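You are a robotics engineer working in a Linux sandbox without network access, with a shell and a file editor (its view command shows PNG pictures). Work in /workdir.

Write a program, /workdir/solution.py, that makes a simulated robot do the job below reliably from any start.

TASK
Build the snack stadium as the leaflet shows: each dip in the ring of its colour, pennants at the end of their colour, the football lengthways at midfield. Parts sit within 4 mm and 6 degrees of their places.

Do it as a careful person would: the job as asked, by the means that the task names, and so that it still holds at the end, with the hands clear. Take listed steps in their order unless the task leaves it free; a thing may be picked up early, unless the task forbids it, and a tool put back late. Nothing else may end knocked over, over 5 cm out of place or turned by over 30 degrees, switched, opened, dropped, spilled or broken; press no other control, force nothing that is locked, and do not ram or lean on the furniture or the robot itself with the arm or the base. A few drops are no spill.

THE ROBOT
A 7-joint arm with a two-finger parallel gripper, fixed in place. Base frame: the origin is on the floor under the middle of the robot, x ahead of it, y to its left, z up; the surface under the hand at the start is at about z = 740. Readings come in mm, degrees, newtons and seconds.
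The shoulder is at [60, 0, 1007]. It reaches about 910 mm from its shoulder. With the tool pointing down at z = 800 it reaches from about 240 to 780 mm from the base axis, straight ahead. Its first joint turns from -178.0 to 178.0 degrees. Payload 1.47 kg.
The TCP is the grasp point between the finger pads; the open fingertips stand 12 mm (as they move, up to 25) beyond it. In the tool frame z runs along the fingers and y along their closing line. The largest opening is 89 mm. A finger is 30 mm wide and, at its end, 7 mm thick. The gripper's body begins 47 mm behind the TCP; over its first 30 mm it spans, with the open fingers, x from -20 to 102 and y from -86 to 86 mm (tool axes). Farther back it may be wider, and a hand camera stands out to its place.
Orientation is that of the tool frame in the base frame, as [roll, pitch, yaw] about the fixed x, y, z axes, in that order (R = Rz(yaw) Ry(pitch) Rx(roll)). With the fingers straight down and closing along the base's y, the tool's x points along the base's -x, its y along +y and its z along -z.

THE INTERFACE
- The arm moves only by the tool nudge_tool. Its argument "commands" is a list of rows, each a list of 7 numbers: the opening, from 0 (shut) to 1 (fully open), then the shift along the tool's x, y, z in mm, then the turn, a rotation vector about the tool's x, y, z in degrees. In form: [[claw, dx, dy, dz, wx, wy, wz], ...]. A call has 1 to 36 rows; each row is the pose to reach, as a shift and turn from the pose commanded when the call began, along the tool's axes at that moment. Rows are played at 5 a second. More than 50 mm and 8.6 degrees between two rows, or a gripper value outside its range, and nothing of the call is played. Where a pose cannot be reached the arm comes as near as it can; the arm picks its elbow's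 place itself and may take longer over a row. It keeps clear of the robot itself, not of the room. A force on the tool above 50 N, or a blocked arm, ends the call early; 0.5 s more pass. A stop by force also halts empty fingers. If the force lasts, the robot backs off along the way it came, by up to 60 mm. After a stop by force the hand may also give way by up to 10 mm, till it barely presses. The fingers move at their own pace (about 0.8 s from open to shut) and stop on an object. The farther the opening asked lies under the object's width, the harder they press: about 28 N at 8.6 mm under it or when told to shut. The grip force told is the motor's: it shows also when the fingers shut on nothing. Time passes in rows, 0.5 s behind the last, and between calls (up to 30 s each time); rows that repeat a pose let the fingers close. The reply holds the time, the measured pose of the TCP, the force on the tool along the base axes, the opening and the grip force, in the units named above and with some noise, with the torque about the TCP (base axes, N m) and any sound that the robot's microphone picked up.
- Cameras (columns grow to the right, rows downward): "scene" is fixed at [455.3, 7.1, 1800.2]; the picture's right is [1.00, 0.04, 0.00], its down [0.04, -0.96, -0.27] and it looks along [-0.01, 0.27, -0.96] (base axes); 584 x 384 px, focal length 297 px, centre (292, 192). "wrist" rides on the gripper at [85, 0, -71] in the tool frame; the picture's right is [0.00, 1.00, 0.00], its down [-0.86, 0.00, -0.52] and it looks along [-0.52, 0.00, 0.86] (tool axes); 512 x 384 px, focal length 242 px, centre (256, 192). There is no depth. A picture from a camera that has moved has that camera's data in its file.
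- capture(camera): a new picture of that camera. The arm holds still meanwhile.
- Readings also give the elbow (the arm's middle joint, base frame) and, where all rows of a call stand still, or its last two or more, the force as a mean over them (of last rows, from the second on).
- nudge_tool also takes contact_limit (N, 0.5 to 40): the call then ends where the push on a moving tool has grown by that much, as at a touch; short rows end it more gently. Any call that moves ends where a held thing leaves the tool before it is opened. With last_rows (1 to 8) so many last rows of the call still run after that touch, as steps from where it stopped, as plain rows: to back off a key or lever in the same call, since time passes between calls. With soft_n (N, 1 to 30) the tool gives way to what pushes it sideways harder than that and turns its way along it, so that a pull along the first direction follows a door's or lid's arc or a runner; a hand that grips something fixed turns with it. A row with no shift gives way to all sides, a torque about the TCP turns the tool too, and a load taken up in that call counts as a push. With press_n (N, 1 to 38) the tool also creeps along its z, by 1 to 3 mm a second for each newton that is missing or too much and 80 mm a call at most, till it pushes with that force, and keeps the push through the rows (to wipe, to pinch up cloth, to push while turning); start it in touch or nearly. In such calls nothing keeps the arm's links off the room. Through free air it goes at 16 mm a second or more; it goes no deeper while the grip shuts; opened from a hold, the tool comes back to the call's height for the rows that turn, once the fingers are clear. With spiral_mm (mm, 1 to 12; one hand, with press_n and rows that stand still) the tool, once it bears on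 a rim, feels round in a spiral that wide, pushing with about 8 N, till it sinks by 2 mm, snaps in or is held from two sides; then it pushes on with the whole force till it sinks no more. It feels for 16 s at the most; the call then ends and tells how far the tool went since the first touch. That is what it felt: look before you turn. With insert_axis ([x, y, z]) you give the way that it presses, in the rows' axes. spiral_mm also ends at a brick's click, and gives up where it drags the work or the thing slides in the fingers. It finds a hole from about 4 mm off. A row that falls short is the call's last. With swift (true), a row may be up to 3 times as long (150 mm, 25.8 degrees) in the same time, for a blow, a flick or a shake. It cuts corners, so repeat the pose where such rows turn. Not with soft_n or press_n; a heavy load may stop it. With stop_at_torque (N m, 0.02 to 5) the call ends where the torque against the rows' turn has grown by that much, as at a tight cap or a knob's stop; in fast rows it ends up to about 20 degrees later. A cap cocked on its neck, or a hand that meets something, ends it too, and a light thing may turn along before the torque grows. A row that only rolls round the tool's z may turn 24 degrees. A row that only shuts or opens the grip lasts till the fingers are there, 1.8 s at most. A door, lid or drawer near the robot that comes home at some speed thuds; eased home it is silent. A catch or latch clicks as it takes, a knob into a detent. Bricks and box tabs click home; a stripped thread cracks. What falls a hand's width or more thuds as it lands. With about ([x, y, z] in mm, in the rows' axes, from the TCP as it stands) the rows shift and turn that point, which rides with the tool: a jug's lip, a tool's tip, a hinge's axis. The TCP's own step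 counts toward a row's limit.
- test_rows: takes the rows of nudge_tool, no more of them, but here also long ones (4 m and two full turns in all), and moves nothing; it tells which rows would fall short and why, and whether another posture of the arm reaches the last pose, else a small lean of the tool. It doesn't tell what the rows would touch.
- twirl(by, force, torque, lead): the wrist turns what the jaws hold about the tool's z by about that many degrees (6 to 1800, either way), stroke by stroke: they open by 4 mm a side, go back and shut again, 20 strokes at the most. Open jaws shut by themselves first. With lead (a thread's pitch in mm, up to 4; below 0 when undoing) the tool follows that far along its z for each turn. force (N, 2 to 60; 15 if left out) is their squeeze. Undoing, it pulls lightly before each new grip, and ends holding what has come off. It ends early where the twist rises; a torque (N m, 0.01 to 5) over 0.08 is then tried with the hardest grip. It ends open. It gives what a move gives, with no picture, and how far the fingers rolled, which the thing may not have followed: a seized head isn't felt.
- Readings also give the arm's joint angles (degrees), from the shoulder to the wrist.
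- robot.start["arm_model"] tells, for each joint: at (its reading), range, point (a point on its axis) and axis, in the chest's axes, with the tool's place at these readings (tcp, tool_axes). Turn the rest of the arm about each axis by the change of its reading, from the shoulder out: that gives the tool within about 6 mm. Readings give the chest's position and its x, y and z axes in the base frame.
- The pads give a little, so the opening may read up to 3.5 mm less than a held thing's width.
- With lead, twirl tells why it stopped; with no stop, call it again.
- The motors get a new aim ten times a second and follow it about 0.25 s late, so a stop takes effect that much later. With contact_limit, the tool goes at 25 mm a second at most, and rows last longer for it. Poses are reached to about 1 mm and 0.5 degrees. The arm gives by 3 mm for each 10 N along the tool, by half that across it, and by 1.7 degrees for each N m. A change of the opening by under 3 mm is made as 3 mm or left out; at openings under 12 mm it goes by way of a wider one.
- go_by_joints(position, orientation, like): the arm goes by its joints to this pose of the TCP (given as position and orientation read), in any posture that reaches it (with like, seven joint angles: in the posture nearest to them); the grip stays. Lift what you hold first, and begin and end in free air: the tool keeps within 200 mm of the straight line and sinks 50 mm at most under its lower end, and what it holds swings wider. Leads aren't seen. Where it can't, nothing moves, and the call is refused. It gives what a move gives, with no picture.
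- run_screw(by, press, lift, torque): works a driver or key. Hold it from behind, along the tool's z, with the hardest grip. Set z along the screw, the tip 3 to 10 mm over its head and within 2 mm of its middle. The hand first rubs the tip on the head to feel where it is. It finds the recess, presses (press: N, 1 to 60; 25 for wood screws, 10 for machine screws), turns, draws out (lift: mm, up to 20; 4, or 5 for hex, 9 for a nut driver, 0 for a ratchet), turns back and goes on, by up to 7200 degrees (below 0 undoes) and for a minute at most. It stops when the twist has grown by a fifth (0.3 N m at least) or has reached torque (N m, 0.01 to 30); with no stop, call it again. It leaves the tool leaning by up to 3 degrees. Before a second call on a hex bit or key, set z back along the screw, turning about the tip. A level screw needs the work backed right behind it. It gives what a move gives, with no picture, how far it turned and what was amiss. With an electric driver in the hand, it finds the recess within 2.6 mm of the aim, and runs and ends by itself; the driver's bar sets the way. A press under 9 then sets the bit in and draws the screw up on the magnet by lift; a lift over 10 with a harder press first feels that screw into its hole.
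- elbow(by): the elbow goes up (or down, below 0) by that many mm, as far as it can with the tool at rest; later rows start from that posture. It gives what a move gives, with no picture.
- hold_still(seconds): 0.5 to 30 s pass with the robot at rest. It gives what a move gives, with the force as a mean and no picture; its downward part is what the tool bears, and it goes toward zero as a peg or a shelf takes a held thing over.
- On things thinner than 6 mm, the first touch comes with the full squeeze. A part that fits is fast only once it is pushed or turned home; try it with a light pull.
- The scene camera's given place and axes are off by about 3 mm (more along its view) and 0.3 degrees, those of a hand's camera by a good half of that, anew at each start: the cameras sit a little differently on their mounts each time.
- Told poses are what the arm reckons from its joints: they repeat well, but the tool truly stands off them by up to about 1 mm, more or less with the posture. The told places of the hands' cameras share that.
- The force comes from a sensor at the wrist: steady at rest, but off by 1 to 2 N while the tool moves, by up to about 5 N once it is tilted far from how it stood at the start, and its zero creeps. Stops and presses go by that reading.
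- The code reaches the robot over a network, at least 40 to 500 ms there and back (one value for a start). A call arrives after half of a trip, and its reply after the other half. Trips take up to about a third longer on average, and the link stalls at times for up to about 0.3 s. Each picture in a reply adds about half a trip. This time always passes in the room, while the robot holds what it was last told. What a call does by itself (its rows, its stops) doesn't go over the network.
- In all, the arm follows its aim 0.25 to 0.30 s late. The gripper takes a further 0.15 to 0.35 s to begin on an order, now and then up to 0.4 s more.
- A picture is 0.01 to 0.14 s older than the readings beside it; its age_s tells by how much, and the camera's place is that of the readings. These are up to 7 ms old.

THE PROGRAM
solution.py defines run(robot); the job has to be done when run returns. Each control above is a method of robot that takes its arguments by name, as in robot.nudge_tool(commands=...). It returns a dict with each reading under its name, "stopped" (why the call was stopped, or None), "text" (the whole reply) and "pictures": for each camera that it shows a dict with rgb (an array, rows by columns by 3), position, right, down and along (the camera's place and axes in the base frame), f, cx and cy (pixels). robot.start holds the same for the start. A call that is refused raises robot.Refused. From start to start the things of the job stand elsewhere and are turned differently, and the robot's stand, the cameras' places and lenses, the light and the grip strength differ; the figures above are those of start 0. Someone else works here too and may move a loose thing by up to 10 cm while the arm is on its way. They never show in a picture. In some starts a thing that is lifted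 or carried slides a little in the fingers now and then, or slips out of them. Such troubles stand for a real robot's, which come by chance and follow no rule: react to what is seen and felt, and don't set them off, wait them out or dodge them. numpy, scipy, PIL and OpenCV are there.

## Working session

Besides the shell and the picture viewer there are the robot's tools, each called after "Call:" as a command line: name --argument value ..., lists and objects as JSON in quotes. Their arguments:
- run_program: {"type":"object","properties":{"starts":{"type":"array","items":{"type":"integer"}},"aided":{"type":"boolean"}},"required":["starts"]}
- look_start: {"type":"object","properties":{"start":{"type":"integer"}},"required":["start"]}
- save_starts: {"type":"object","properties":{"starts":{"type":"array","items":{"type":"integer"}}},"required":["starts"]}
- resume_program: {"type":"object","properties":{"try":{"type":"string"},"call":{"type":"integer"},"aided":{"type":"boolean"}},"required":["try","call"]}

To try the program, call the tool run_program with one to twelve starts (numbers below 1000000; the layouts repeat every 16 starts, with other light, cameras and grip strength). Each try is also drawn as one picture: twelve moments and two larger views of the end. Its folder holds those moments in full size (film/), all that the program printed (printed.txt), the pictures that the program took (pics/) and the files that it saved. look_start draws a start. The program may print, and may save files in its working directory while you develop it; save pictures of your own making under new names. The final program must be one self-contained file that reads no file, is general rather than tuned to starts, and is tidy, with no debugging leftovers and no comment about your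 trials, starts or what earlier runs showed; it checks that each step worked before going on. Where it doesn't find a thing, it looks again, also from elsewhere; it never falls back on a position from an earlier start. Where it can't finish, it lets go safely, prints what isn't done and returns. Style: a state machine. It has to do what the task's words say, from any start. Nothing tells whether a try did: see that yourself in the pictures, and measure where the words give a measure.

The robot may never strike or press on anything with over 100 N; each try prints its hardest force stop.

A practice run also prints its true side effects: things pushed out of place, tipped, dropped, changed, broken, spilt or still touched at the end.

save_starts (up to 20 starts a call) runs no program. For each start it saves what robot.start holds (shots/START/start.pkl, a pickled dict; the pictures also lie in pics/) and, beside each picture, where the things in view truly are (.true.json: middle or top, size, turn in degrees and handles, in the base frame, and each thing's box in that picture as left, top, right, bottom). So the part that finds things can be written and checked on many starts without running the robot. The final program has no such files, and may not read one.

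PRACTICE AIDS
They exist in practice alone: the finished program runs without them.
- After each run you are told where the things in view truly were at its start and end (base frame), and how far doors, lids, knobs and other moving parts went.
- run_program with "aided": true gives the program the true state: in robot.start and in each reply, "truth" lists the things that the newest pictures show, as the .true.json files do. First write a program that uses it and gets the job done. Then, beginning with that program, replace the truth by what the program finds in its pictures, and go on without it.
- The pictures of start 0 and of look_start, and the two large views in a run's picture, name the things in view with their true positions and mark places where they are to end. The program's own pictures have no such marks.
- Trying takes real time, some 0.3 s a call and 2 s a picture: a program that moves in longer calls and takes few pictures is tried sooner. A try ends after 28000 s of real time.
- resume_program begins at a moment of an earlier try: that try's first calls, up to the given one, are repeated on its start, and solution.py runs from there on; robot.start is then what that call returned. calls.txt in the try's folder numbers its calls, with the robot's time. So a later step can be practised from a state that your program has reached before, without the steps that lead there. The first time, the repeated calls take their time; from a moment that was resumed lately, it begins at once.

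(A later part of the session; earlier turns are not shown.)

View /workdir/tmp/a.png

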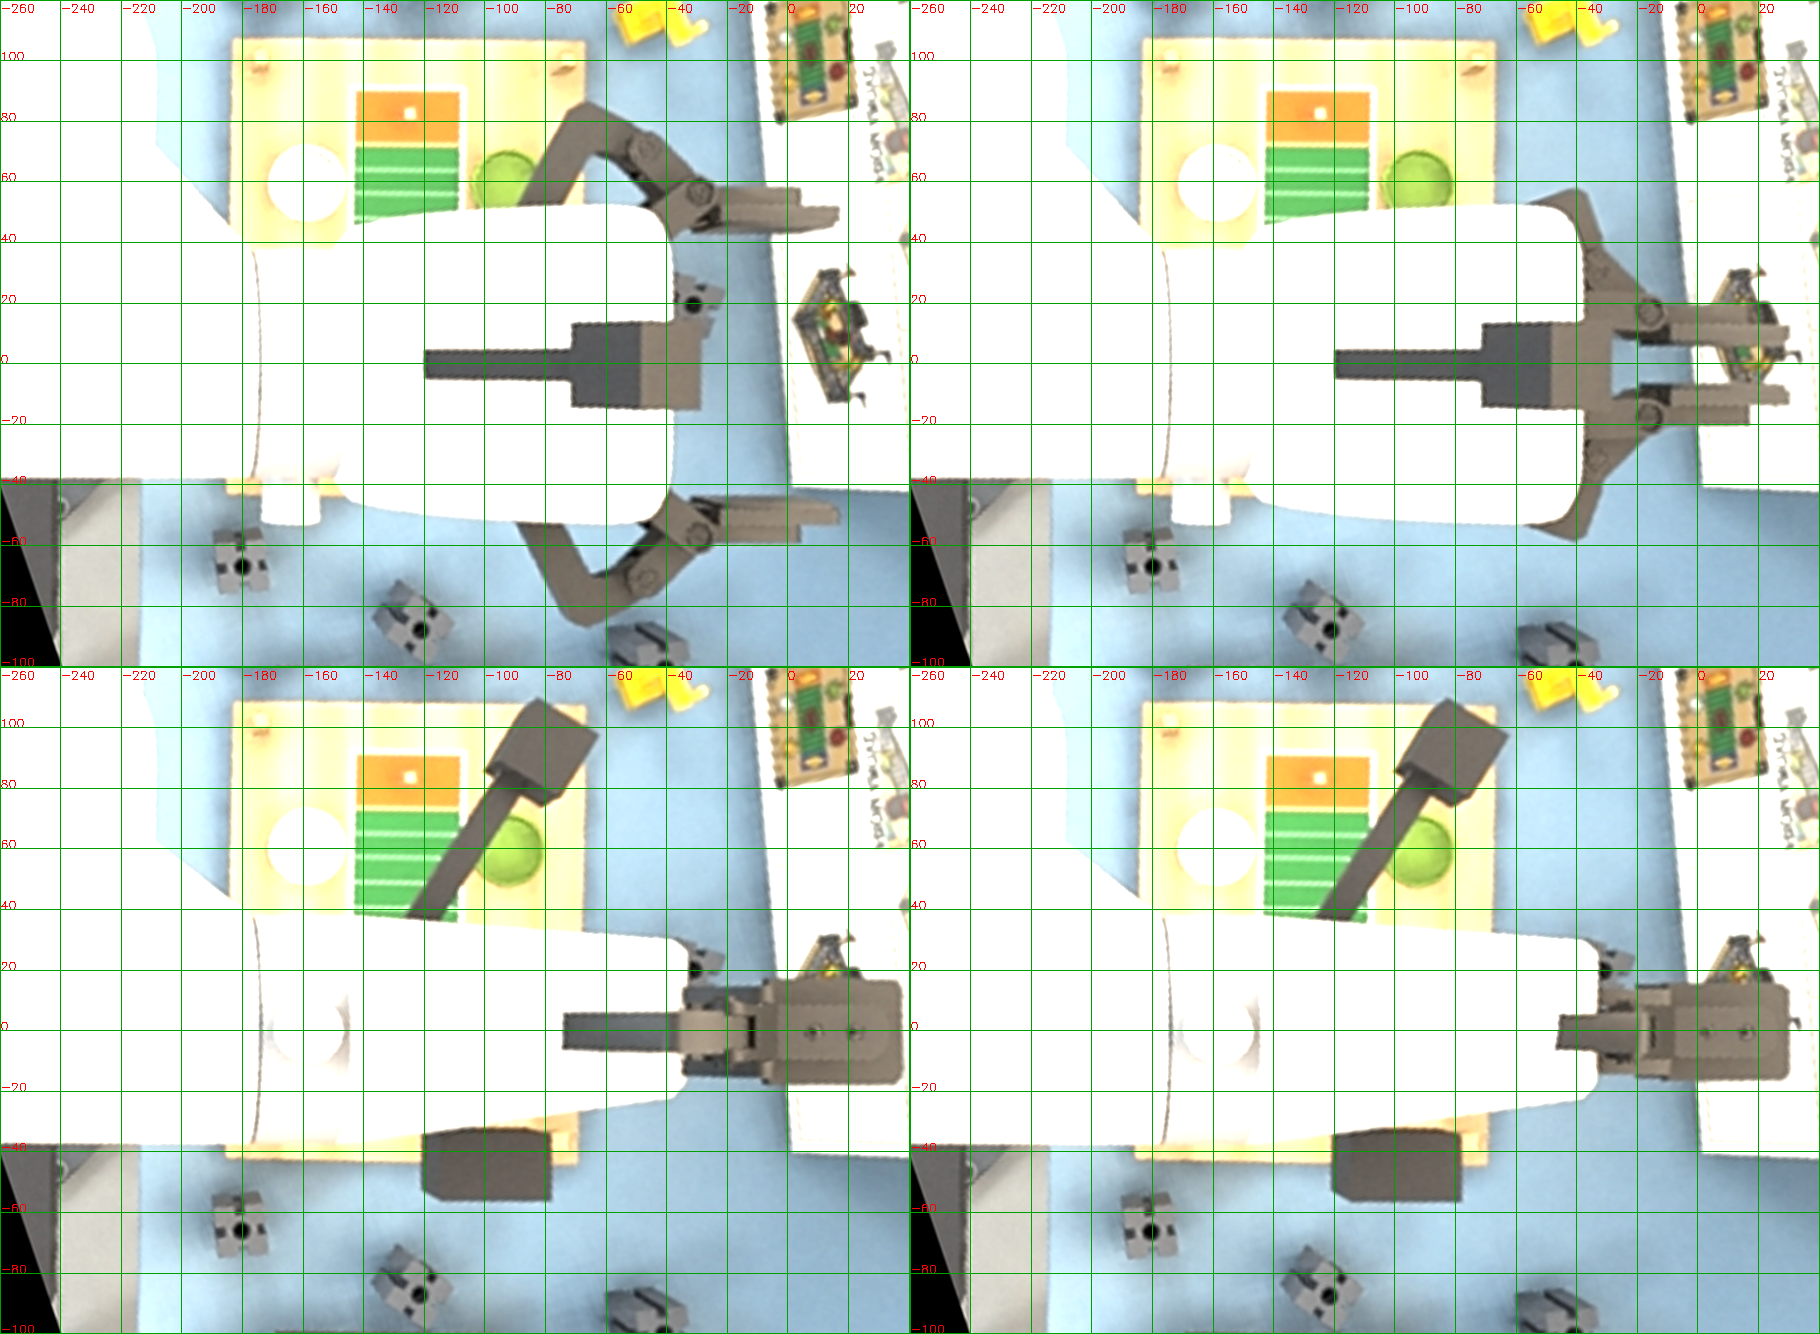

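Call:
run_program --starts '[0,1,2,3,5,6,7,8,9,10,11,12]' --aided true

```text
start 0: the program ran to its end; ended at 51 s after 35 calls; force stops 0; side effects: none; picture: runs/008_start0/film.png
truly, at the start (base frame, mm): stadium field middle [363.0, 322.0, 761.0], turned -45.0 degrees; corner tower middle [128.0, 437.0, 778.0], turned -80.0 degrees; corner tower middle [226.0, 529.0, 778.0], turned -32.0 degrees; corner tower middle [502.0, 532.0, 778.0], turned 21.0 degrees; corner tower middle [356.0, 610.0, 778.0], turned -23.0 degrees; long stadium wall middle [174.0, 572.0, 777.0], turned 41.0 degrees; long stadium wall middle [148.0, 602.0, 777.0], turned 41.0 degrees; short stadium wall middle [121.0, 632.0, 777.0], turned 41.0 degrees; short stadium wall middle [95.0, 662.0, 777.0], turned 41.0 degrees; salsa dip middle [512.0, 170.0, 758.0], turned -45.0 degrees; guacamole dip middle [463.0, 105.0, 758.0], turned -74.0 degrees; queso dip middle [604.0, 77.0, 758.0], turned -42.0 degrees; sour cream dip middle [508.0, 19.0, 758.0], turned -41.0 degrees; goal post middle [765.0, 302.0, 792.0], turned -16.0 degrees; goal post middle [617.0, 332.0, 792.0], turned -180.0 degrees; scoreboard middle [617.0, 151.0, 767.0], turned 131.0 degrees
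truly, at the end (base frame, mm): stadium field middle [363.0, 322.0, 761.0], turned -45.0 degrees; corner tower middle [128.0, 437.0, 778.0], turned -80.0 degrees; corner tower middle [226.0, 529.0, 778.0], turned -32.0 degrees; corner tower middle [502.0, 532.0, 778.0], turned 21.0 degrees; corner tower middle [356.0, 610.0, 778.0], turned -23.0 degrees; long stadium wall middle [174.0, 572.0, 777.0], turned 41.0 degrees; long stadium wall middle [148.0, 602.0, 777.0], turned 41.0 degrees; short stadium wall middle [121.0, 632.0, 777.0], turned 41.0 degrees; short stadium wall middle [95.0, 662.0, 777.0], turned 41.0 degrees; salsa dip middle [512.0, 170.0, 758.0], turned -45.0 degrees; guacamole dip middle [463.0, 105.0, 758.0], turned -74.0 degrees; queso dip middle [604.0, 77.0, 758.0], turned -42.0 degrees; sour cream dip middle [508.0, 19.0, 758.0], turned -41.0 degrees; goal post middle [765.0, 302.0, 792.0], turned -16.0 degrees; goal post middle [617.0, 332.0, 792.0], turned -180.0 degrees; scoreboard middle [617.0, 151.0, 767.0], turned 131.0 degrees
start [86.5, -13.3, 0.8, 113.8, 0.2, 79.5, -92.7] [  87.  411. 1071.   93.    0.    0.]
[73.7, -48.3, 16.8, 152.5, 18.6, 53.5, -15.0] [-6.9, -174.0, 1239.0]
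[83.0, -46.8, 9.4, 152.8, 10.2, 52.0, -8.3] [30.1, -176.1, 1244.9] (np.float64(0.08429522407432631), np.float64(0.1397541338623009)) None
[54.0, 2.8, -7.2, 135.5, 0.5, 41.6, -0.6]

start 1: the program ran to its end; ended at 45 s after 35 calls; force stops 0; side effects: none; picture: runs/008_start1/film.png
truly, at the start (base frame, mm): stadium field middle [419.0, 416.0, 761.0], turned -43.0 degrees; corner tower middle [162.0, 469.0, 778.0], turned 151.0 degrees; corner tower middle [233.0, 534.0, 778.0], turned -55.0 degrees; corner tower middle [382.0, 707.0, 778.0], turned 101.0 degrees; corner tower middle [296.0, 608.0, 778.0], turned -174.0 degrees; long stadium wall middle [203.0, 601.0, 777.0], turned 45.0 degrees; long stadium wall middle [175.0, 629.0, 777.0], turned 45.0 degrees; short stadium wall middle [147.0, 658.0, 777.0], turned 45.0 degrees; short stadium wall middle [119.0, 686.0, 777.0], turned 45.0 degrees; salsa dip middle [521.0, 202.0, 758.0], turned 132.0 degrees; guacamole dip middle [484.0, 136.0, 758.0], turned -151.0 degrees; queso dip middle [597.0, 155.0, 758.0], turned 128.0 degrees; sour cream dip middle [560.0, 87.0, 758.0], turned -62.0 degrees; goal post middle [636.0, 465.0, 792.0], turned -45.0 degrees; goal post middle [709.0, 372.0, 792.0], turned 91.0 degrees; scoreboard middle [653.0, 181.0, 767.0], turned -47.0 degrees
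truly, at the end (base frame, mm): stadium field middle [419.0, 416.0, 761.0], turned -43.0 degrees; corner tower middle [162.0, 469.0, 778.0], turned 151.0 degrees; corner tower middle [233.0, 534.0, 778.0], turned -55.0 degrees; corner tower middle [382.0, 707.0, 778.0], turned 101.0 degrees; corner tower middle [296.0, 608.0, 778.0], turned -174.0 degrees; long stadium wall middle [203.0, 601.0, 777.0], turned 45.0 degrees; long stadium wall middle [175.0, 629.0, 777.0], turned 45.0 degrees; short stadium wall middle [147.0, 658.0, 777.0], turned 45.0 degrees; short stadium wall middle [119.0, 686.0, 777.0], turned 45.0 degrees; salsa dip middle [521.0, 202.0, 758.0], turned 132.0 degrees; guacamole dip middle [484.0, 136.0, 758.0], turned -151.0 degrees; queso dip middle [597.0, 155.0, 758.0], turned 128.0 degrees; sour cream dip middle [560.0, 87.0, 758.0], turned -62.0 degrees; goal post middle [636.0, 465.0, 792.0], turned -45.0 degrees; goal post middle [709.0, 372.0, 792.0], turned 91.0 degrees; scoreboard middle [653.0, 181.0, 767.0], turned -47.0 degrees
start [62.7, -10.7, 0.1, 125.1, 0.0, 65.6, -117.2] [ 63. 417. 987. 117.  -0.   0.]
[63.2, -52.0, 26.2, 151.7, 29.7, 57.5, -24.0] [-52.0, -170.1, 1225.0]
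[77.7, -48.1, 15.2, 152.8, 16.9, 52.9, -13.6] [7.1, -177.2, 1240.1] (np.float64(0.48637851336421367), np.float64(0.23942462568909806)) None
[27.1, 22.4, 24.0, 110.7, -11.7, 49.2, 8.0]

start 2: the program ran to its end; ended at 47 s after 35 calls; force stops 0; side effects: none; picture: runs/008_start2/film.png
truly, at the start (base frame, mm): stadium field middle [378.0, 293.0, 761.0], turned -45.0 degrees; corner tower middle [114.0, 342.0, 778.0], turned -26.0 degrees; corner tower middle [186.0, 409.0, 778.0], turned -151.0 degrees; corner tower middle [322.0, 619.0, 778.0], turned 30.0 degrees; corner tower middle [391.0, 576.0, 778.0], turned 78.0 degrees; long stadium wall middle [169.0, 474.0, 777.0], turned 46.0 degrees; long stadium wall middle [140.0, 502.0, 777.0], turned 46.0 degrees; short stadium wall middle [112.0, 530.0, 777.0], turned 46.0 degrees; short stadium wall middle [83.0, 558.0, 777.0], turned 46.0 degrees; salsa dip middle [528.0, 123.0, 758.0], turned -40.0 degrees; guacamole dip middle [444.0, 42.0, 758.0], turned -32.0 degrees; queso dip middle [599.0, 84.0, 758.0], turned -53.0 degrees; sour cream dip middle [524.0, -14.0, 758.0], turned -19.0 degrees; goal post middle [599.0, 215.0, 792.0], turned 154.0 degrees; goal post middle [584.0, 373.0, 792.0], turned 4.0 degrees; scoreboard middle [782.0, 156.0, 767.0], turned -48.0 degrees
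truly, at the end (base frame, mm): stadium field middle [378.0, 293.0, 761.0], turned -45.0 degrees; corner tower middle [114.0, 342.0, 778.0], turned -26.0 degrees; corner tower middle [186.0, 409.0, 778.0], turned -151.0 degrees; corner tower middle [322.0, 619.0, 778.0], turned 30.0 degrees; corner tower middle [391.0, 576.0, 778.0], turned 78.0 degrees; long stadium wall middle [169.0, 474.0, 777.0], turned 46.0 degrees; long stadium wall middle [140.0, 502.0, 777.0], turned 46.0 degrees; short stadium wall middle [112.0, 530.0, 777.0], turned 46.0 degrees; short stadium wall middle [83.0, 558.0, 777.0], turned 46.0 degrees; salsa dip middle [528.0, 123.0, 758.0], turned -40.0 degrees; guacamole dip middle [444.0, 42.0, 758.0], turned -32.0 degrees; queso dip middle [599.0, 84.0, 758.0], turned -53.0 degrees; sour cream dip middle [524.0, -14.0, 758.0], turned -19.0 degrees; goal post middle [599.0, 215.0, 792.0], turned 154.0 degrees; goal post middle [584.0, 373.0, 792.0], turned 4.0 degrees; scoreboard middle [782.0, 156.0, 767.0], turned -48.0 degrees
start [-36.8, -19.9, 17.1, 119.2, 5.8, 79.9, 158.4] [ -16.  382. 1069. -164.   -0.    0.]
[-8.1, -47.8, -14.0, 152.7, -15.4, 52.8, 12.4] [-122.9, 12.9, 1242.0]
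[-19.0, -46.5, -5.0, 153.0, -5.6, 51.4, 4.5] [-108.1, 52.9, 1247.0] (np.float64(0.2854399232974796), np.float64(0.0788572526874171)) None
[27.4, 1.1, 15.3, 137.6, -0.8, 41.2, 0.7]

start 3: the program ran to its end; ended at 46 s after 35 calls; force stops 0; side effects: none; picture: runs/008_start3/film.png
truly, at the start (base frame, mm): stadium field middle [343.0, 400.0, 761.0], turned -45.0 degrees; corner tower middle [87.0, 438.0, 778.0], turned -43.0 degrees; corner tower middle [169.0, 546.0, 778.0], turned -145.0 degrees; corner tower middle [128.0, 483.0, 778.0], turned 111.0 degrees; corner tower middle [222.0, 590.0, 778.0], turned -7.0 degrees; long stadium wall middle [151.0, 636.0, 777.0], turned 43.0 degrees; long stadium wall middle [124.0, 666.0, 777.0], turned 43.0 degrees; short stadium wall middle [97.0, 695.0, 777.0], turned 43.0 degrees; short stadium wall middle [70.0, 725.0, 777.0], turned 43.0 degrees; salsa dip middle [477.0, 202.0, 758.0], turned -45.0 degrees; guacamole dip middle [417.0, 154.0, 758.0], turned 160.0 degrees; queso dip middle [528.0, 151.0, 758.0], turned -46.0 degrees; sour cream dip middle [460.0, 90.0, 758.0], turned 51.0 degrees; goal post middle [526.0, 461.0, 792.0], turned 32.0 degrees; goal post middle [598.0, 335.0, 792.0], turned -59.0 degrees; scoreboard middle [533.0, 246.0, 767.0], turned -30.0 degrees
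truly, at the end (base frame, mm): stadium field middle [343.0, 400.0, 761.0], turned -45.0 degrees; corner tower middle [87.0, 438.0, 778.0], turned -43.0 degrees; corner tower middle [169.0, 546.0, 778.0], turned -145.0 degrees; corner tower middle [128.0, 483.0, 778.0], turned 111.0 degrees; corner tower middle [222.0, 590.0, 778.0], turned -7.0 degrees; long stadium wall middle [151.0, 636.0, 777.0], turned 43.0 degrees; long stadium wall middle [124.0, 666.0, 777.0], turned 43.0 degrees; short stadium wall middle [97.0, 695.0, 777.0], turned 43.0 degrees; short stadium wall middle [70.0, 725.0, 777.0], turned 43.0 degrees; salsa dip middle [477.0, 202.0, 758.0], turned -45.0 degrees; guacamole dip middle [417.0, 154.0, 758.0], turned 160.0 degrees; queso dip middle [528.0, 151.0, 758.0], turned -46.0 degrees; sour cream dip middle [460.0, 90.0, 758.0], turned 51.0 degrees; goal post middle [526.0, 461.0, 792.0], turned 32.0 degrees; goal post middle [598.0, 335.0, 792.0], turned -59.0 degrees; scoreboard middle [533.0, 246.0, 767.0], turned -30.0 degrees
start [62.2, -23.8, -1.0, 135.2, -0.3, 68.5, -118.5] [ 61. 353. 997. 119.   0.   0.]
[98.5, -47.0, 10.6, 152.9, 11.4, 52.1, -9.3] [76.9, -178.8, 1244.0]
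[98.5, -47.0, 10.5, 152.9, 11.5, 52.1, -9.4] [77.0, -177.9, 1245.1] (np.float64(0.8957506957943752), np.float64(0.2957082971700364)) None
[57.2, 10.7, -2.5, 125.2, 0.6, 44.0, -0.4]

start 5: the program ran to its end; ended at 58 s after 35 calls; force stops 0; side effects: none; picture: runs/008_start5/film.png
truly, at the start (base frame, mm): stadium field middle [308.0, 364.0, 761.0], turned -45.0 degrees; corner tower middle [44.0, 457.0, 778.0], turned 93.0 degrees; corner tower middle [115.0, 489.0, 778.0], turned -43.0 degrees; corner tower middle [220.0, 574.0, 778.0], turned 120.0 degrees; corner tower middle [345.0, 587.0, 778.0], turned -77.0 degrees; long stadium wall middle [143.0, 632.0, 777.0], turned 43.0 degrees; long stadium wall middle [116.0, 661.0, 777.0], turned 43.0 degrees; short stadium wall middle [89.0, 690.0, 777.0], turned 43.0 degrees; short stadium wall middle [61.0, 719.0, 777.0], turned 43.0 degrees; salsa dip middle [458.0, 193.0, 758.0], turned 21.0 degrees; guacamole dip middle [381.0, 133.0, 758.0], turned -35.0 degrees; queso dip middle [558.0, 133.0, 758.0], turned 38.0 degrees; sour cream dip middle [495.0, 82.0, 758.0], turned -75.0 degrees; goal post middle [449.0, 485.0, 792.0], turned 10.0 degrees; goal post middle [569.0, 371.0, 792.0], turned 137.0 degrees; scoreboard middle [655.0, 80.0, 767.0], turned -30.0 degrees
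truly, at the end (base frame, mm): stadium field middle [308.0, 364.0, 761.0], turned -45.0 degrees; corner tower middle [44.0, 457.0, 778.0], turned 93.0 degrees; corner tower middle [115.0, 489.0, 778.0], turned -43.0 degrees; corner tower middle [220.0, 574.0, 778.0], turned 120.0 degrees; corner tower middle [345.0, 587.0, 778.0], turned -77.0 degrees; long stadium wall middle [143.0, 632.0, 777.0], turned 43.0 degrees; long stadium wall middle [116.0, 661.0, 777.0], turned 43.0 degrees; short stadium wall middle [89.0, 690.0, 777.0], turned 43.0 degrees; short stadium wall middle [61.0, 719.0, 777.0], turned 43.0 degrees; salsa dip middle [458.0, 193.0, 758.0], turned 21.0 degrees; guacamole dip middle [381.0, 133.0, 758.0], turned -35.0 degrees; queso dip middle [558.0, 133.0, 758.0], turned 38.0 degrees; sour cream dip middle [495.0, 82.0, 758.0], turned -75.0 degrees; goal post middle [449.0, 485.0, 792.0], turned 10.0 degrees; goal post middle [569.0, 371.0, 792.0], turned 137.0 degrees; scoreboard middle [655.0, 80.0, 767.0], turned -30.0 degrees
start [83.5, -39.2, -54.9, 112.4, -31.1, 92.3, -145.6] [   5.  392. 1086.  175.    0.    0.]
[11.0, -48.3, -16.6, 152.5, -18.5, 53.7, 14.9] [-119.0, -50.1, 1240.1]
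[3.4, -47.0, -10.6, 152.8, -11.6, 52.2, 9.3] [-118.0, -20.0, 1243.9] (np.float64(0.5174957977171063), np.float64(0.10646996720373733)) None
[47.6, 2.6, 8.2, 135.9, -0.7, 41.5, 0.4]

start 6: the program ran to its end; ended at 45 s after 35 calls; force stops 0; side effects: none; picture: runs/008_start6/film.png
truly, at the start (base frame, mm): stadium field middle [449.0, 364.0, 761.0], turned -45.0 degrees; corner tower middle [54.0, 574.0, 778.0], turned 52.0 degrees; corner tower middle [257.0, 483.0, 778.0], turned 130.0 degrees; corner tower middle [494.0, 610.0, 778.0], turned 171.0 degrees; corner tower middle [330.0, 554.0, 778.0], turned 1.0 degrees; long stadium wall middle [256.0, 572.0, 777.0], turned 42.0 degrees; long stadium wall middle [229.0, 601.0, 777.0], turned 42.0 degrees; short stadium wall middle [202.0, 631.0, 777.0], turned 42.0 degrees; short stadium wall middle [175.0, 660.0, 777.0], turned 42.0 degrees; salsa dip middle [602.0, 172.0, 758.0], turned -44.0 degrees; guacamole dip middle [456.0, 92.0, 758.0], turned -74.0 degrees; queso dip middle [642.0, 99.0, 758.0], turned -32.0 degrees; sour cream dip middle [548.0, 65.0, 758.0], turned -49.0 degrees; goal post middle [831.0, 299.0, 792.0], turned 158.0 degrees; goal post middle [679.0, 306.0, 792.0], turned 136.0 degrees; scoreboard middle [665.0, 186.0, 767.0], turned -46.0 degrees
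truly, at the end (base frame, mm): stadium field middle [449.0, 364.0, 761.0], turned -45.0 degrees; corner tower middle [54.0, 574.0, 778.0], turned 52.0 degrees; corner tower middle [257.0, 483.0, 778.0], turned 130.0 degrees; corner tower middle [494.0, 610.0, 778.0], turned 171.0 degrees; corner tower middle [330.0, 554.0, 778.0], turned 1.0 degrees; long stadium wall middle [256.0, 572.0, 777.0], turned 42.0 degrees; long stadium wall middle [229.0, 601.0, 777.0], turned 42.0 degrees; short stadium wall middle [202.0, 631.0, 777.0], turned 42.0 degrees; short stadium wall middle [175.0, 660.0, 777.0], turned 42.0 degrees; salsa dip middle [602.0, 172.0, 758.0], turned -44.0 degrees; guacamole dip middle [456.0, 92.0, 758.0], turned -74.0 degrees; queso dip middle [642.0, 99.0, 758.0], turned -32.0 degrees; sour cream dip middle [548.0, 65.0, 758.0], turned -49.0 degrees; goal post middle [831.0, 299.0, 792.0], turned 158.0 degrees; goal post middle [679.0, 306.0, 792.0], turned 136.0 degrees; scoreboard middle [665.0, 186.0, 767.0], turned -46.0 degrees
start [32.6, 1.2, 3.7, 106.7, -0.1, 72.2, -143.6] [  36.  484. 1021.  144.   -0.    0.]
[-20.1, -46.3, 1.8, 153.1, 2.4, 51.1, -2.2] [-104.0, 62.0, 1247.0]
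[-20.1, -46.3, 1.8, 153.1, 2.4, 51.1, -2.2] [-104.0, 62.0, 1247.0] (np.float64(0.26442459181111927), np.float64(0.3615526080879005)) None
[-8.5, 31.0, 57.4, 113.3, -32.7, 53.7, 22.6]

start 7: the program ran to its end; ended at 52 s after 35 calls; force stops 0; side effects: none; picture: runs/008_start7/film.png
truly, at the start (base frame, mm): stadium field middle [548.0, 92.0, 761.0], turned -170.0 degrees; corner tower middle [436.0, 324.0, 778.0], turned -58.0 degrees; corner tower middle [621.0, 300.0, 778.0], turned 41.0 degrees; corner tower middle [512.0, 290.0, 778.0], turned -115.0 degrees; corner tower middle [383.0, 419.0, 778.0], turned 138.0 degrees; long stadium wall middle [566.0, 375.0, 777.0], turned 2.0 degrees; long stadium wall middle [564.0, 415.0, 777.0], turned 2.0 degrees; short stadium wall middle [563.0, 455.0, 777.0], turned 2.0 degrees; short stadium wall middle [562.0, 495.0, 777.0], turned 2.0 degrees; salsa dip middle [487.0, -128.0, 758.0], turned -76.0 degrees; guacamole dip middle [394.0, -122.0, 758.0], turned 0.0 degrees; queso dip middle [493.0, -260.0, 758.0], turned -106.0 degrees; sour cream dip middle [414.0, -238.0, 758.0], turned -162.0 degrees; goal post middle [604.0, -107.0, 792.0], turned -98.0 degrees; goal post middle [690.0, -150.0, 792.0], turned -43.0 degrees; scoreboard middle [829.0, -185.0, 767.0], turned 179.0 degrees
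truly, at the end (base frame, mm): stadium field middle [548.0, 92.0, 761.0], turned -170.0 degrees; corner tower middle [436.0, 324.0, 778.0], turned -58.0 degrees; corner tower middle [621.0, 300.0, 778.0], turned 41.0 degrees; corner tower middle [512.0, 290.0, 778.0], turned -115.0 degrees; corner tower middle [383.0, 419.0, 778.0], turned 138.0 degrees; long stadium wall middle [566.0, 375.0, 777.0], turned 2.0 degrees; long stadium wall middle [564.0, 415.0, 777.0], turned 2.0 degrees; short stadium wall middle [563.0, 455.0, 777.0], turned 2.0 degrees; short stadium wall middle [562.0, 495.0, 777.0], turned 2.0 degrees; salsa dip middle [487.0, -128.0, 758.0], turned -76.0 degrees; guacamole dip middle [394.0, -122.0, 758.0], turned 0.0 degrees; queso dip middle [493.0, -260.0, 758.0], turned -106.0 degrees; sour cream dip middle [414.0, -238.0, 758.0], turned -162.0 degrees; goal post middle [604.0, -107.0, 792.0], turned -98.0 degrees; goal post middle [690.0, -150.0, 792.0], turned -43.0 degrees; scoreboard middle [829.0, -185.0, 767.0], turned 179.0 degrees
start [41.2, 2.0, 1.8, 105.1, -0.1, 73.0, -136.9] [  43.  489. 1024.  137.   -0.    0.]
[43.3, -51.8, 25.8, 151.7, 29.7, 57.5, -24.2] [-102.0, -121.0, 1224.9]
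[57.9, -47.8, 14.8, 152.7, 16.8, 53.0, -13.7] [-48.9, -148.1, 1241.1] (np.float64(0.456641342344014), np.float64(0.26166552255510184)) None
[7.5, 12.0, 3.2, 123.5, -1.1, 44.6, 0.8]

start 8: the program ran to its end; ended at 48 s after 35 calls; force stops 0; side effects: none; picture: runs/008_start8/film.png
truly, at the start (base frame, mm): stadium field middle [335.0, 340.0, 761.0], turned -41.0 degrees; corner tower middle [91.0, 405.0, 778.0], turned 97.0 degrees; corner tower middle [166.0, 481.0, 778.0], turned -52.0 degrees; corner tower middle [360.0, 594.0, 778.0], turned -94.0 degrees; corner tower middle [469.0, 486.0, 778.0], turned 100.0 degrees; long stadium wall middle [161.0, 568.0, 777.0], turned 37.0 degrees; long stadium wall middle [137.0, 600.0, 777.0], turned 37.0 degrees; short stadium wall middle [113.0, 632.0, 777.0], turned 37.0 degrees; short stadium wall middle [89.0, 664.0, 777.0], turned 37.0 degrees; salsa dip middle [501.0, 160.0, 758.0], turned 105.0 degrees; guacamole dip middle [400.0, 61.0, 758.0], turned -74.0 degrees; queso dip middle [545.0, 74.0, 758.0], turned -44.0 degrees; sour cream dip middle [455.0, -3.0, 758.0], turned -127.0 degrees; goal post middle [567.0, 244.0, 792.0], turned 5.0 degrees; goal post middle [658.0, 321.0, 792.0], turned -82.0 degrees; scoreboard middle [627.0, 153.0, 767.0], turned -59.0 degrees
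truly, at the end (base frame, mm): stadium field middle [335.0, 340.0, 761.0], turned -41.0 degrees; corner tower middle [91.0, 405.0, 778.0], turned 97.0 degrees; corner tower middle [166.0, 481.0, 778.0], turned -52.0 degrees; corner tower middle [360.0, 594.0, 778.0], turned -94.0 degrees; corner tower middle [469.0, 486.0, 778.0], turned 100.0 degrees; long stadium wall middle [161.0, 568.0, 777.0], turned 37.0 degrees; long stadium wall middle [137.0, 600.0, 777.0], turned 37.0 degrees; short stadium wall middle [113.0, 632.0, 777.0], turned 37.0 degrees; short stadium wall middle [89.0, 664.0, 777.0], turned 37.0 degrees; salsa dip middle [501.0, 160.0, 758.0], turned 105.0 degrees; guacamole dip middle [400.0, 61.0, 758.0], turned -74.0 degrees; queso dip middle [545.0, 74.0, 758.0], turned -44.0 degrees; sour cream dip middle [455.0, -3.0, 758.0], turned -127.0 degrees; goal post middle [567.0, 244.0, 792.0], turned 5.0 degrees; goal post middle [658.0, 321.0, 792.0], turned -82.0 degrees; scoreboard middle [627.0, 153.0, 767.0], turned -59.0 degrees
start [50.4, -24.2, 0.6, 126.6, 0.1, 77.6, -129.3] [  51.  355. 1051.  129.   -0.   -0.]
[49.7, -55.4, 31.3, 151.1, 36.8, 61.3, -30.0] [-99.9, -147.0, 1210.0]
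[81.2, -46.8, 7.8, 153.1, 8.9, 51.5, -7.4] [25.9, -174.8, 1246.0] (np.float64(0.39752208915101184), np.float64(0.33720678787643416)) None
[59.3, 1.9, -8.3, 136.6, 0.6, 41.3, -0.5]

start 9: the program ran to its end; ended at 57 s after 35 calls; force stops 0; side effects: none; picture: runs/008_start9/film.png
truly, at the start (base frame, mm): stadium field middle [405.0, 21.0, 761.0], turned -90.0 degrees; corner tower middle [320.0, 259.0, 778.0], turned -164.0 degrees; corner tower middle [410.0, 261.0, 778.0], turned 5.0 degrees; corner tower middle [665.0, 293.0, 778.0], turned -77.0 degrees; corner tower middle [573.0, 236.0, 778.0], turned -124.0 degrees; long stadium wall middle [395.0, 335.0, 777.0], turned -10.0 degrees; long stadium wall middle [401.0, 375.0, 777.0], turned -10.0 degrees; short stadium wall middle [408.0, 414.0, 777.0], turned -10.0 degrees; short stadium wall middle [415.0, 453.0, 777.0], turned -10.0 degrees; salsa dip middle [376.0, -197.0, 758.0], turned -96.0 degrees; guacamole dip middle [303.0, -193.0, 758.0], turned -87.0 degrees; queso dip middle [383.0, -267.0, 758.0], turned -1.0 degrees; sour cream dip middle [277.0, -282.0, 758.0], turned -95.0 degrees; goal post middle [591.0, -41.0, 792.0], turned 113.0 degrees; goal post middle [619.0, -267.0, 792.0], turned 80.0 degrees; scoreboard middle [598.0, -137.0, 767.0], turned -91.0 degrees
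truly, at the end (base frame, mm): stadium field middle [405.0, 21.0, 761.0], turned -90.0 degrees; corner tower middle [320.0, 259.0, 778.0], turned -164.0 degrees; corner tower middle [410.0, 261.0, 778.0], turned 5.0 degrees; corner tower middle [665.0, 293.0, 778.0], turned -77.0 degrees; corner tower middle [573.0, 236.0, 778.0], turned -124.0 degrees; long stadium wall middle [395.0, 335.0, 777.0], turned -10.0 degrees; long stadium wall middle [401.0, 375.0, 777.0], turned -10.0 degrees; short stadium wall middle [408.0, 414.0, 777.0], turned -10.0 degrees; short stadium wall middle [415.0, 453.0, 777.0], turned -10.0 degrees; salsa dip middle [376.0, -197.0, 758.0], turned -96.0 degrees; guacamole dip middle [303.0, -193.0, 758.0], turned -87.0 degrees; queso dip middle [383.0, -267.0, 758.0], turned -1.0 degrees; sour cream dip middle [277.0, -282.0, 758.0], turned -95.0 degrees; goal post middle [591.0, -41.0, 792.0], turned 113.0 degrees; goal post middle [619.0, -267.0, 792.0], turned 80.0 degrees; scoreboard middle [598.0, -137.0, 767.0], turned -91.0 degrees
start [-43.2, -13.8, 11.5, 115.9, 2.8, 77.6, 147.4] [ -30.  410. 1059. -150.    0.    0.]
[-22.9, -50.4, -22.5, 152.2, -25.8, 55.6, 21.0] [-127.0, 57.0, 1230.8]
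[-22.9, -50.4, -22.5, 152.2, -25.8, 55.6, 21.1] [-127.0, 57.0, 1230.8] (np.float64(0.8692074170373411), np.float64(0.25309556577387116)) None
[28.1, -16.3, -25.6, 154.3, -10.6, 41.1, 7.8]

start 10: the program ran to its end; ended at 46 s after 35 calls; force stops 0; side effects: none; picture: runs/008_start10/film.png
truly, at the start (base frame, mm): stadium field middle [343.0, 400.0, 761.0], turned -45.0 degrees; corner tower middle [153.0, 502.0, 778.0], turned -34.0 degrees; corner tower middle [155.0, 349.0, 778.0], turned -16.0 degrees; corner tower middle [303.0, 657.0, 778.0], turned 26.0 degrees; corner tower middle [467.0, 559.0, 778.0], turned 14.0 degrees; long stadium wall middle [140.0, 618.0, 777.0], turned 53.0 degrees; long stadium wall middle [108.0, 643.0, 777.0], turned 53.0 degrees; short stadium wall middle [76.0, 667.0, 777.0], turned 53.0 degrees; short stadium wall middle [44.0, 691.0, 777.0], turned 53.0 degrees; salsa dip middle [517.0, 240.0, 758.0], turned -142.0 degrees; guacamole dip middle [419.0, 159.0, 758.0], turned -39.0 degrees; queso dip middle [560.0, 183.0, 758.0], turned -39.0 degrees; sour cream dip middle [515.0, 87.0, 758.0], turned -23.0 degrees; goal post middle [618.0, 434.0, 792.0], turned 154.0 degrees; goal post middle [518.0, 478.0, 792.0], turned 96.0 degrees; scoreboard middle [629.0, 115.0, 767.0], turned 178.0 degrees
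truly, at the end (base frame, mm): stadium field middle [343.0, 400.0, 761.0], turned -45.0 degrees; corner tower middle [153.0, 502.0, 778.0], turned -34.0 degrees; corner tower middle [155.0, 349.0, 778.0], turned -16.0 degrees; corner tower middle [303.0, 657.0, 778.0], turned 26.0 degrees; corner tower middle [467.0, 559.0, 778.0], turned 14.0 degrees; long stadium wall middle [140.0, 618.0, 777.0], turned 53.0 degrees; long stadium wall middle [108.0, 643.0, 777.0], turned 53.0 degrees; short stadium wall middle [76.0, 667.0, 777.0], turned 53.0 degrees; short stadium wall middle [44.0, 691.0, 777.0], turned 53.0 degrees; salsa dip middle [517.0, 240.0, 758.0], turned -142.0 degrees; guacamole dip middle [419.0, 159.0, 758.0], turned -39.0 degrees; queso dip middle [560.0, 183.0, 758.0], turned -39.0 degrees; goal post middle [618.0, 434.0, 792.0], turned 154.0 degrees; goal post middle [518.0, 478.0, 792.0], turned 96.0 degrees; scoreboard middle [629.0, 115.0, 767.0], turned 178.0 degrees; blue pennant middle [617.0, 280.0, 791.0], turned 50.0 degrees
start [91.9, -6.1, 0.9, 120.2, 0.1, 66.0, -87.2] [ 93. 441. 988.  87.   0.   0.]
[88.9, -48.2, 16.3, 152.5, 18.4, 53.6, -14.8] [42.0, -184.0, 1240.0]
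[97.2, -46.8, 9.6, 152.8, 10.9, 52.1, -8.8] [74.0, -177.9, 1244.8] (np.float64(0.330314211038359), np.float64(0.210800349510986)) None
[55.1, 10.7, -0.4, 125.3, -0.2, 43.7, 0.2]

start 11: the program ran to its end; ended at 52 s after 35 calls; force stops 0; side effects: none; picture: runs/008_start11/film.png
truly, at the start (base frame, mm): stadium field middle [404.0, 336.0, 761.0], turned -41.0 degrees; corner tower middle [125.0, 399.0, 778.0], turned -145.0 degrees; corner tower middle [251.0, 508.0, 778.0], turned 88.0 degrees; corner tower middle [488.0, 549.0, 778.0], turned 73.0 degrees; corner tower middle [590.0, 444.0, 778.0], turned 164.0 degrees; long stadium wall middle [173.0, 523.0, 777.0], turned 45.0 degrees; long stadium wall middle [145.0, 551.0, 777.0], turned 45.0 degrees; short stadium wall middle [117.0, 580.0, 777.0], turned 45.0 degrees; short stadium wall middle [89.0, 608.0, 777.0], turned 45.0 degrees; salsa dip middle [541.0, 162.0, 758.0], turned -40.0 degrees; guacamole dip middle [475.0, 77.0, 758.0], turned 141.0 degrees; queso dip middle [612.0, 70.0, 758.0], turned -32.0 degrees; sour cream dip middle [533.0, 16.0, 758.0], turned 63.0 degrees; goal post middle [657.0, 368.0, 792.0], turned 12.0 degrees; goal post middle [647.0, 249.0, 792.0], turned 39.0 degrees; scoreboard middle [751.0, 306.0, 767.0], turned -69.0 degrees
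truly, at the end (base frame, mm): stadium field middle [404.0, 336.0, 761.0], turned -41.0 degrees; corner tower middle [125.0, 399.0, 778.0], turned -145.0 degrees; corner tower middle [251.0, 508.0, 778.0], turned 88.0 degrees; corner tower middle [488.0, 549.0, 778.0], turned 73.0 degrees; corner tower middle [590.0, 444.0, 778.0], turned 164.0 degrees; long stadium wall middle [173.0, 523.0, 777.0], turned 45.0 degrees; long stadium wall middle [145.0, 551.0, 777.0], turned 45.0 degrees; short stadium wall middle [117.0, 580.0, 777.0], turned 45.0 degrees; short stadium wall middle [89.0, 608.0, 777.0], turned 45.0 degrees; salsa dip middle [541.0, 162.0, 758.0], turned -40.0 degrees; guacamole dip middle [475.0, 77.0, 758.0], turned 141.0 degrees; queso dip middle [612.0, 70.0, 758.0], turned -32.0 degrees; sour cream dip middle [533.0, 16.0, 758.0], turned 63.0 degrees; goal post middle [657.0, 368.0, 792.0], turned 12.0 degrees; goal post middle [647.0, 249.0, 792.0], turned 39.0 degrees; scoreboard middle [751.0, 306.0, 767.0], turned -69.0 degrees
start [-99.1, -44.1, 61.6, 118.3, 37.7, 87.2, 131.7] [ -15.  405. 1032. -165.   -0.    0.]
[-13.9, -46.6, 0.0, 153.4, 0.2, 50.9, -0.1] [-111.9, 41.9, 1247.1]
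[-13.9, -46.5, 0.0, 153.4, 0.2, 50.9, -0.1] [-111.0, 41.8, 1247.1] (np.float64(0.3651398883606399), np.float64(0.32905307834244196)) None
[11.1, 11.1, 33.8, 127.0, -9.1, 43.8, 6.4]

start 12: the program ran to its end; ended at 48 s after 35 calls; force stops 0; side effects: none; picture: runs/008_start12/film.png
truly, at the start (base frame, mm): stadium field middle [383.0, 375.0, 761.0], turned -46.0 degrees; corner tower middle [155.0, 459.0, 778.0], turned 60.0 degrees; corner tower middle [430.0, 622.0, 778.0], turned 68.0 degrees; corner tower middle [202.0, 492.0, 778.0], turned -47.0 degrees; corner tower middle [349.0, 703.0, 778.0], turned -13.0 degrees; long stadium wall middle [200.0, 596.0, 777.0], turned 46.0 degrees; long stadium wall middle [171.0, 624.0, 777.0], turned 46.0 degrees; short stadium wall middle [142.0, 651.0, 777.0], turned 46.0 degrees; short stadium wall middle [113.0, 679.0, 777.0], turned 46.0 degrees; salsa dip middle [500.0, 187.0, 758.0], turned 143.0 degrees; guacamole dip middle [448.0, 111.0, 758.0], turned -43.0 degrees; queso dip middle [572.0, 118.0, 758.0], turned -45.0 degrees; sour cream dip middle [515.0, 79.0, 758.0], turned -51.0 degrees; goal post middle [573.0, 235.0, 792.0], turned -48.0 degrees; goal post middle [611.0, 452.0, 792.0], turned 88.0 degrees; scoreboard middle [727.0, 310.0, 767.0], turned -174.0 degrees
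truly, at the end (base frame, mm): stadium field middle [383.0, 375.0, 761.0], turned -46.0 degrees; corner tower middle [155.0, 459.0, 778.0], turned 60.0 degrees; corner tower middle [430.0, 622.0, 778.0], turned 68.0 degrees; corner tower middle [202.0, 492.0, 778.0], turned -47.0 degrees; corner tower middle [349.0, 703.0, 778.0], turned -13.0 degrees; long stadium wall middle [200.0, 596.0, 777.0], turned 46.0 degrees; long stadium wall middle [171.0, 624.0, 777.0], turned 46.0 degrees; short stadium wall middle [142.0, 651.0, 777.0], turned 46.0 degrees; short stadium wall middle [113.0, 679.0, 777.0], turned 46.0 degrees; salsa dip middle [500.0, 187.0, 758.0], turned 143.0 degrees; guacamole dip middle [448.0, 111.0, 758.0], turned -43.0 degrees; queso dip middle [572.0, 118.0, 758.0], turned -45.0 degrees; sour cream dip middle [515.0, 79.0, 758.0], turned -51.0 degrees; goal post middle [573.0, 235.0, 792.0], turned -48.0 degrees; goal post middle [611.0, 452.0, 792.0], turned 88.0 degrees; scoreboard middle [727.0, 310.0, 767.0], turned -174.0 degrees
start [89.3, -7.6, 0.5, 110.1, 0.0, 77.5, -90.1] [  90.  440. 1059.   90.    0.    0.]
[81.9, -48.4, 17.0, 152.5, 18.9, 53.6, -15.2] [18.9, -181.9, 1238.8]
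[90.6, -46.9, 10.0, 152.8, 11.1, 51.9, -8.9] [53.1, -179.1, 1245.1] (np.float64(0.8206451210278862), np.float64(0.07199069678493886)) None
[48.4, 11.4, 0.9, 124.2, -0.4, 44.0, 0.2]
```

Call:
run_program --starts '[13,14,15]' --aided true

```text
start 13: the program ran to its end; ended at 43 s after 35 calls; force stops 0; side effects: none; picture: runs/009_start13/film.png
truly, at the start (base frame, mm): stadium field middle [349.0, 329.0, 761.0], turned -45.0 degrees; corner tower middle [80.0, 386.0, 778.0], turned -46.0 degrees; corner tower middle [156.0, 450.0, 778.0], turned -45.0 degrees; corner tower middle [463.0, 477.0, 778.0], turned -152.0 degrees; corner tower middle [241.0, 523.0, 778.0], turned 101.0 degrees; long stadium wall middle [156.0, 547.0, 777.0], turned 42.0 degrees; long stadium wall middle [130.0, 576.0, 777.0], turned 42.0 degrees; short stadium wall middle [103.0, 606.0, 777.0], turned 42.0 degrees; short stadium wall middle [76.0, 636.0, 777.0], turned 42.0 degrees; salsa dip middle [503.0, 157.0, 758.0], turned -37.0 degrees; guacamole dip middle [430.0, 104.0, 758.0], turned -36.0 degrees; queso dip middle [539.0, 62.0, 758.0], turned -29.0 degrees; sour cream dip middle [481.0, -45.0, 758.0], turned -116.0 degrees; goal post middle [614.0, 336.0, 792.0], turned 66.0 degrees; goal post middle [674.0, 265.0, 792.0], turned -157.0 degrees; scoreboard middle [586.0, 107.0, 767.0], turned -46.0 degrees
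truly, at the end (base frame, mm): stadium field middle [349.0, 329.0, 761.0], turned -45.0 degrees; corner tower middle [80.0, 386.0, 778.0], turned -46.0 degrees; corner tower middle [156.0, 450.0, 778.0], turned -45.0 degrees; corner tower middle [463.0, 477.0, 778.0], turned -152.0 degrees; corner tower middle [241.0, 523.0, 778.0], turned 101.0 degrees; long stadium wall middle [156.0, 547.0, 777.0], turned 42.0 degrees; long stadium wall middle [130.0, 576.0, 777.0], turned 42.0 degrees; short stadium wall middle [103.0, 606.0, 777.0], turned 42.0 degrees; short stadium wall middle [76.0, 636.0, 777.0], turned 42.0 degrees; salsa dip middle [503.0, 157.0, 758.0], turned -37.0 degrees; guacamole dip middle [430.0, 104.0, 758.0], turned -36.0 degrees; queso dip middle [539.0, 62.0, 758.0], turned -29.0 degrees; sour cream dip middle [481.0, -45.0, 758.0], turned -116.0 degrees; goal post middle [614.0, 336.0, 792.0], turned 66.0 degrees; goal post middle [674.0, 265.0, 792.0], turned -157.0 degrees; scoreboard middle [586.0, 107.0, 767.0], turned -46.0 degrees
start [57.7, -6.7, 0.7, 120.2, 0.1, 66.5, -121.7] [ 58. 439. 992. 122.  -0.   0.]
[58.5, -51.8, 25.8, 151.6, 29.3, 57.5, -23.6] [-63.9, -159.0, 1225.1]
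[72.8, -47.8, 15.0, 152.6, 16.7, 53.2, -13.4] [-7.2, -171.1, 1241.0] (np.float64(0.23610551866338048), np.float64(0.18383612846975492)) None
[45.0, 2.3, 3.8, 136.2, -0.6, 41.6, 0.6]

start 14: the program ran to its end; ended at 59 s after 35 calls; force stops 0; side effects: none; picture: runs/009_start14/film.png
truly, at the start (base frame, mm): stadium field middle [312.0, 387.0, 761.0], turned -44.0 degrees; corner tower middle [69.0, 448.0, 778.0], turned -39.0 degrees; corner tower middle [263.0, 652.0, 778.0], turned -3.0 degrees; corner tower middle [143.0, 522.0, 778.0], turned 124.0 degrees; corner tower middle [387.0, 572.0, 778.0], turned -18.0 degrees; long stadium wall middle [99.0, 569.0, 777.0], turned 40.0 degrees; long stadium wall middle [74.0, 600.0, 777.0], turned 40.0 degrees; short stadium wall middle [48.0, 631.0, 777.0], turned 40.0 degrees; short stadium wall middle [23.0, 662.0, 777.0], turned 40.0 degrees; salsa dip middle [429.0, 188.0, 758.0], turned -102.0 degrees; guacamole dip middle [380.0, 116.0, 758.0], turned 75.0 degrees; queso dip middle [502.0, 113.0, 758.0], turned -35.0 degrees; sour cream dip middle [441.0, 58.0, 758.0], turned -32.0 degrees; goal post middle [800.0, 261.0, 792.0], turned -178.0 degrees; goal post middle [554.0, 248.0, 792.0], turned -129.0 degrees; scoreboard middle [605.0, 161.0, 767.0], turned -45.0 degrees
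truly, at the end (base frame, mm): stadium field middle [312.0, 387.0, 761.0], turned -44.0 degrees; corner tower middle [69.0, 448.0, 778.0], turned -39.0 degrees; corner tower middle [263.0, 652.0, 778.0], turned -3.0 degrees; corner tower middle [143.0, 522.0, 778.0], turned 124.0 degrees; corner tower middle [387.0, 572.0, 778.0], turned -18.0 degrees; long stadium wall middle [99.0, 569.0, 777.0], turned 40.0 degrees; long stadium wall middle [74.0, 600.0, 777.0], turned 40.0 degrees; short stadium wall middle [48.0, 631.0, 777.0], turned 40.0 degrees; short stadium wall middle [23.0, 662.0, 777.0], turned 40.0 degrees; salsa dip middle [429.0, 188.0, 758.0], turned -102.0 degrees; guacamole dip middle [380.0, 116.0, 758.0], turned 75.0 degrees; queso dip middle [502.0, 113.0, 758.0], turned -35.0 degrees; sour cream dip middle [441.0, 58.0, 758.0], turned -32.0 degrees; goal post middle [800.0, 261.0, 792.0], turned -178.0 degrees; goal post middle [554.0, 248.0, 792.0], turned -129.0 degrees; scoreboard middle [605.0, 161.0, 767.0], turned -45.0 degrees
start [32.5, 2.3, 5.9, 110.8, -0.3, 66.8, -141.5] [ 38. 486. 988. 142.   0.  -0.]
[-20.3, -46.1, 2.8, 152.9, 2.7, 51.5, -2.2] [-103.1, 63.0, 1247.8]
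[-20.3, -46.1, 2.8, 152.8, 2.7, 51.5, -2.3] [-103.1, 63.0, 1247.8] (np.float64(0.6644729667773243), np.float64(0.34280142543994524)) None
[23.9, 7.3, 33.3, 131.3, -5.9, 42.7, 4.4]

start 15: the program ran to its end; ended at 50 s after 35 calls; force stops 0; side effects: none; picture: runs/009_start15/film.png
truly, at the start (base frame, mm): stadium field middle [425.0, 90.0, 761.0], turned -90.0 degrees; corner tower middle [626.0, 303.0, 778.0], turned -103.0 degrees; corner tower middle [310.0, 331.0, 778.0], turned -12.0 degrees; corner tower middle [447.0, 311.0, 778.0], turned -86.0 degrees; corner tower middle [616.0, 189.0, 778.0], turned 162.0 degrees; long stadium wall middle [484.0, 385.0, 777.0], turned 1.0 degrees; long stadium wall middle [483.0, 425.0, 777.0], turned 1.0 degrees; short stadium wall middle [483.0, 465.0, 777.0], turned 1.0 degrees; short stadium wall middle [482.0, 505.0, 777.0], turned 1.0 degrees; salsa dip middle [408.0, -150.0, 758.0], turned -163.0 degrees; guacamole dip middle [289.0, -141.0, 758.0], turned -73.0 degrees; queso dip middle [385.0, -235.0, 758.0], turned -76.0 degrees; sour cream dip middle [277.0, -262.0, 758.0], turned -92.0 degrees; goal post middle [253.0, 21.0, 792.0], turned 159.0 degrees; goal post middle [642.0, 27.0, 792.0], turned 118.0 degrees; scoreboard middle [496.0, -158.0, 767.0], turned -93.0 degrees
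truly, at the end (base frame, mm): stadium field middle [425.0, 90.0, 761.0], turned -90.0 degrees; corner tower middle [626.0, 303.0, 778.0], turned -103.0 degrees; corner tower middle [310.0, 331.0, 778.0], turned -12.0 degrees; corner tower middle [447.0, 311.0, 778.0], turned -86.0 degrees; corner tower middle [616.0, 189.0, 778.0], turned 162.0 degrees; long stadium wall middle [484.0, 385.0, 777.0], turned 1.0 degrees; long stadium wall middle [483.0, 425.0, 777.0], turned 1.0 degrees; short stadium wall middle [483.0, 465.0, 777.0], turned 1.0 degrees; short stadium wall middle [482.0, 505.0, 777.0], turned 1.0 degrees; salsa dip middle [408.0, -150.0, 758.0], turned -163.0 degrees; guacamole dip middle [289.0, -141.0, 758.0], turned -73.0 degrees; sour cream dip middle [277.0, -262.0, 758.0], turned -92.0 degrees; goal post middle [253.0, 21.0, 792.0], turned 159.0 degrees; goal post middle [642.0, 27.0, 792.0], turned 118.0 degrees; scoreboard middle [496.0, -158.0, 767.0], turned -93.0 degrees; blue pennant middle [595.0, -160.0, 791.0], turned -5.0 degrees
start [-38.0, -14.8, 5.7, 121.0, 1.5, 73.7, 147.2] [ -32.  403. 1035. -148.   -0.    0.]
[-19.1, -49.4, -19.9, 152.4, -22.5, 54.6, 18.6] [-126.0, 45.1, 1235.1]
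[-19.1, -49.4, -19.9, 152.3, -22.5, 54.6, 18.6] [-126.1, 45.9, 1235.1] (np.float64(0.656996941776136), np.float64(0.3029710186121032)) None
[36.4, -9.5, -22.8, 148.6, -5.9, 40.4, 4.6]
```

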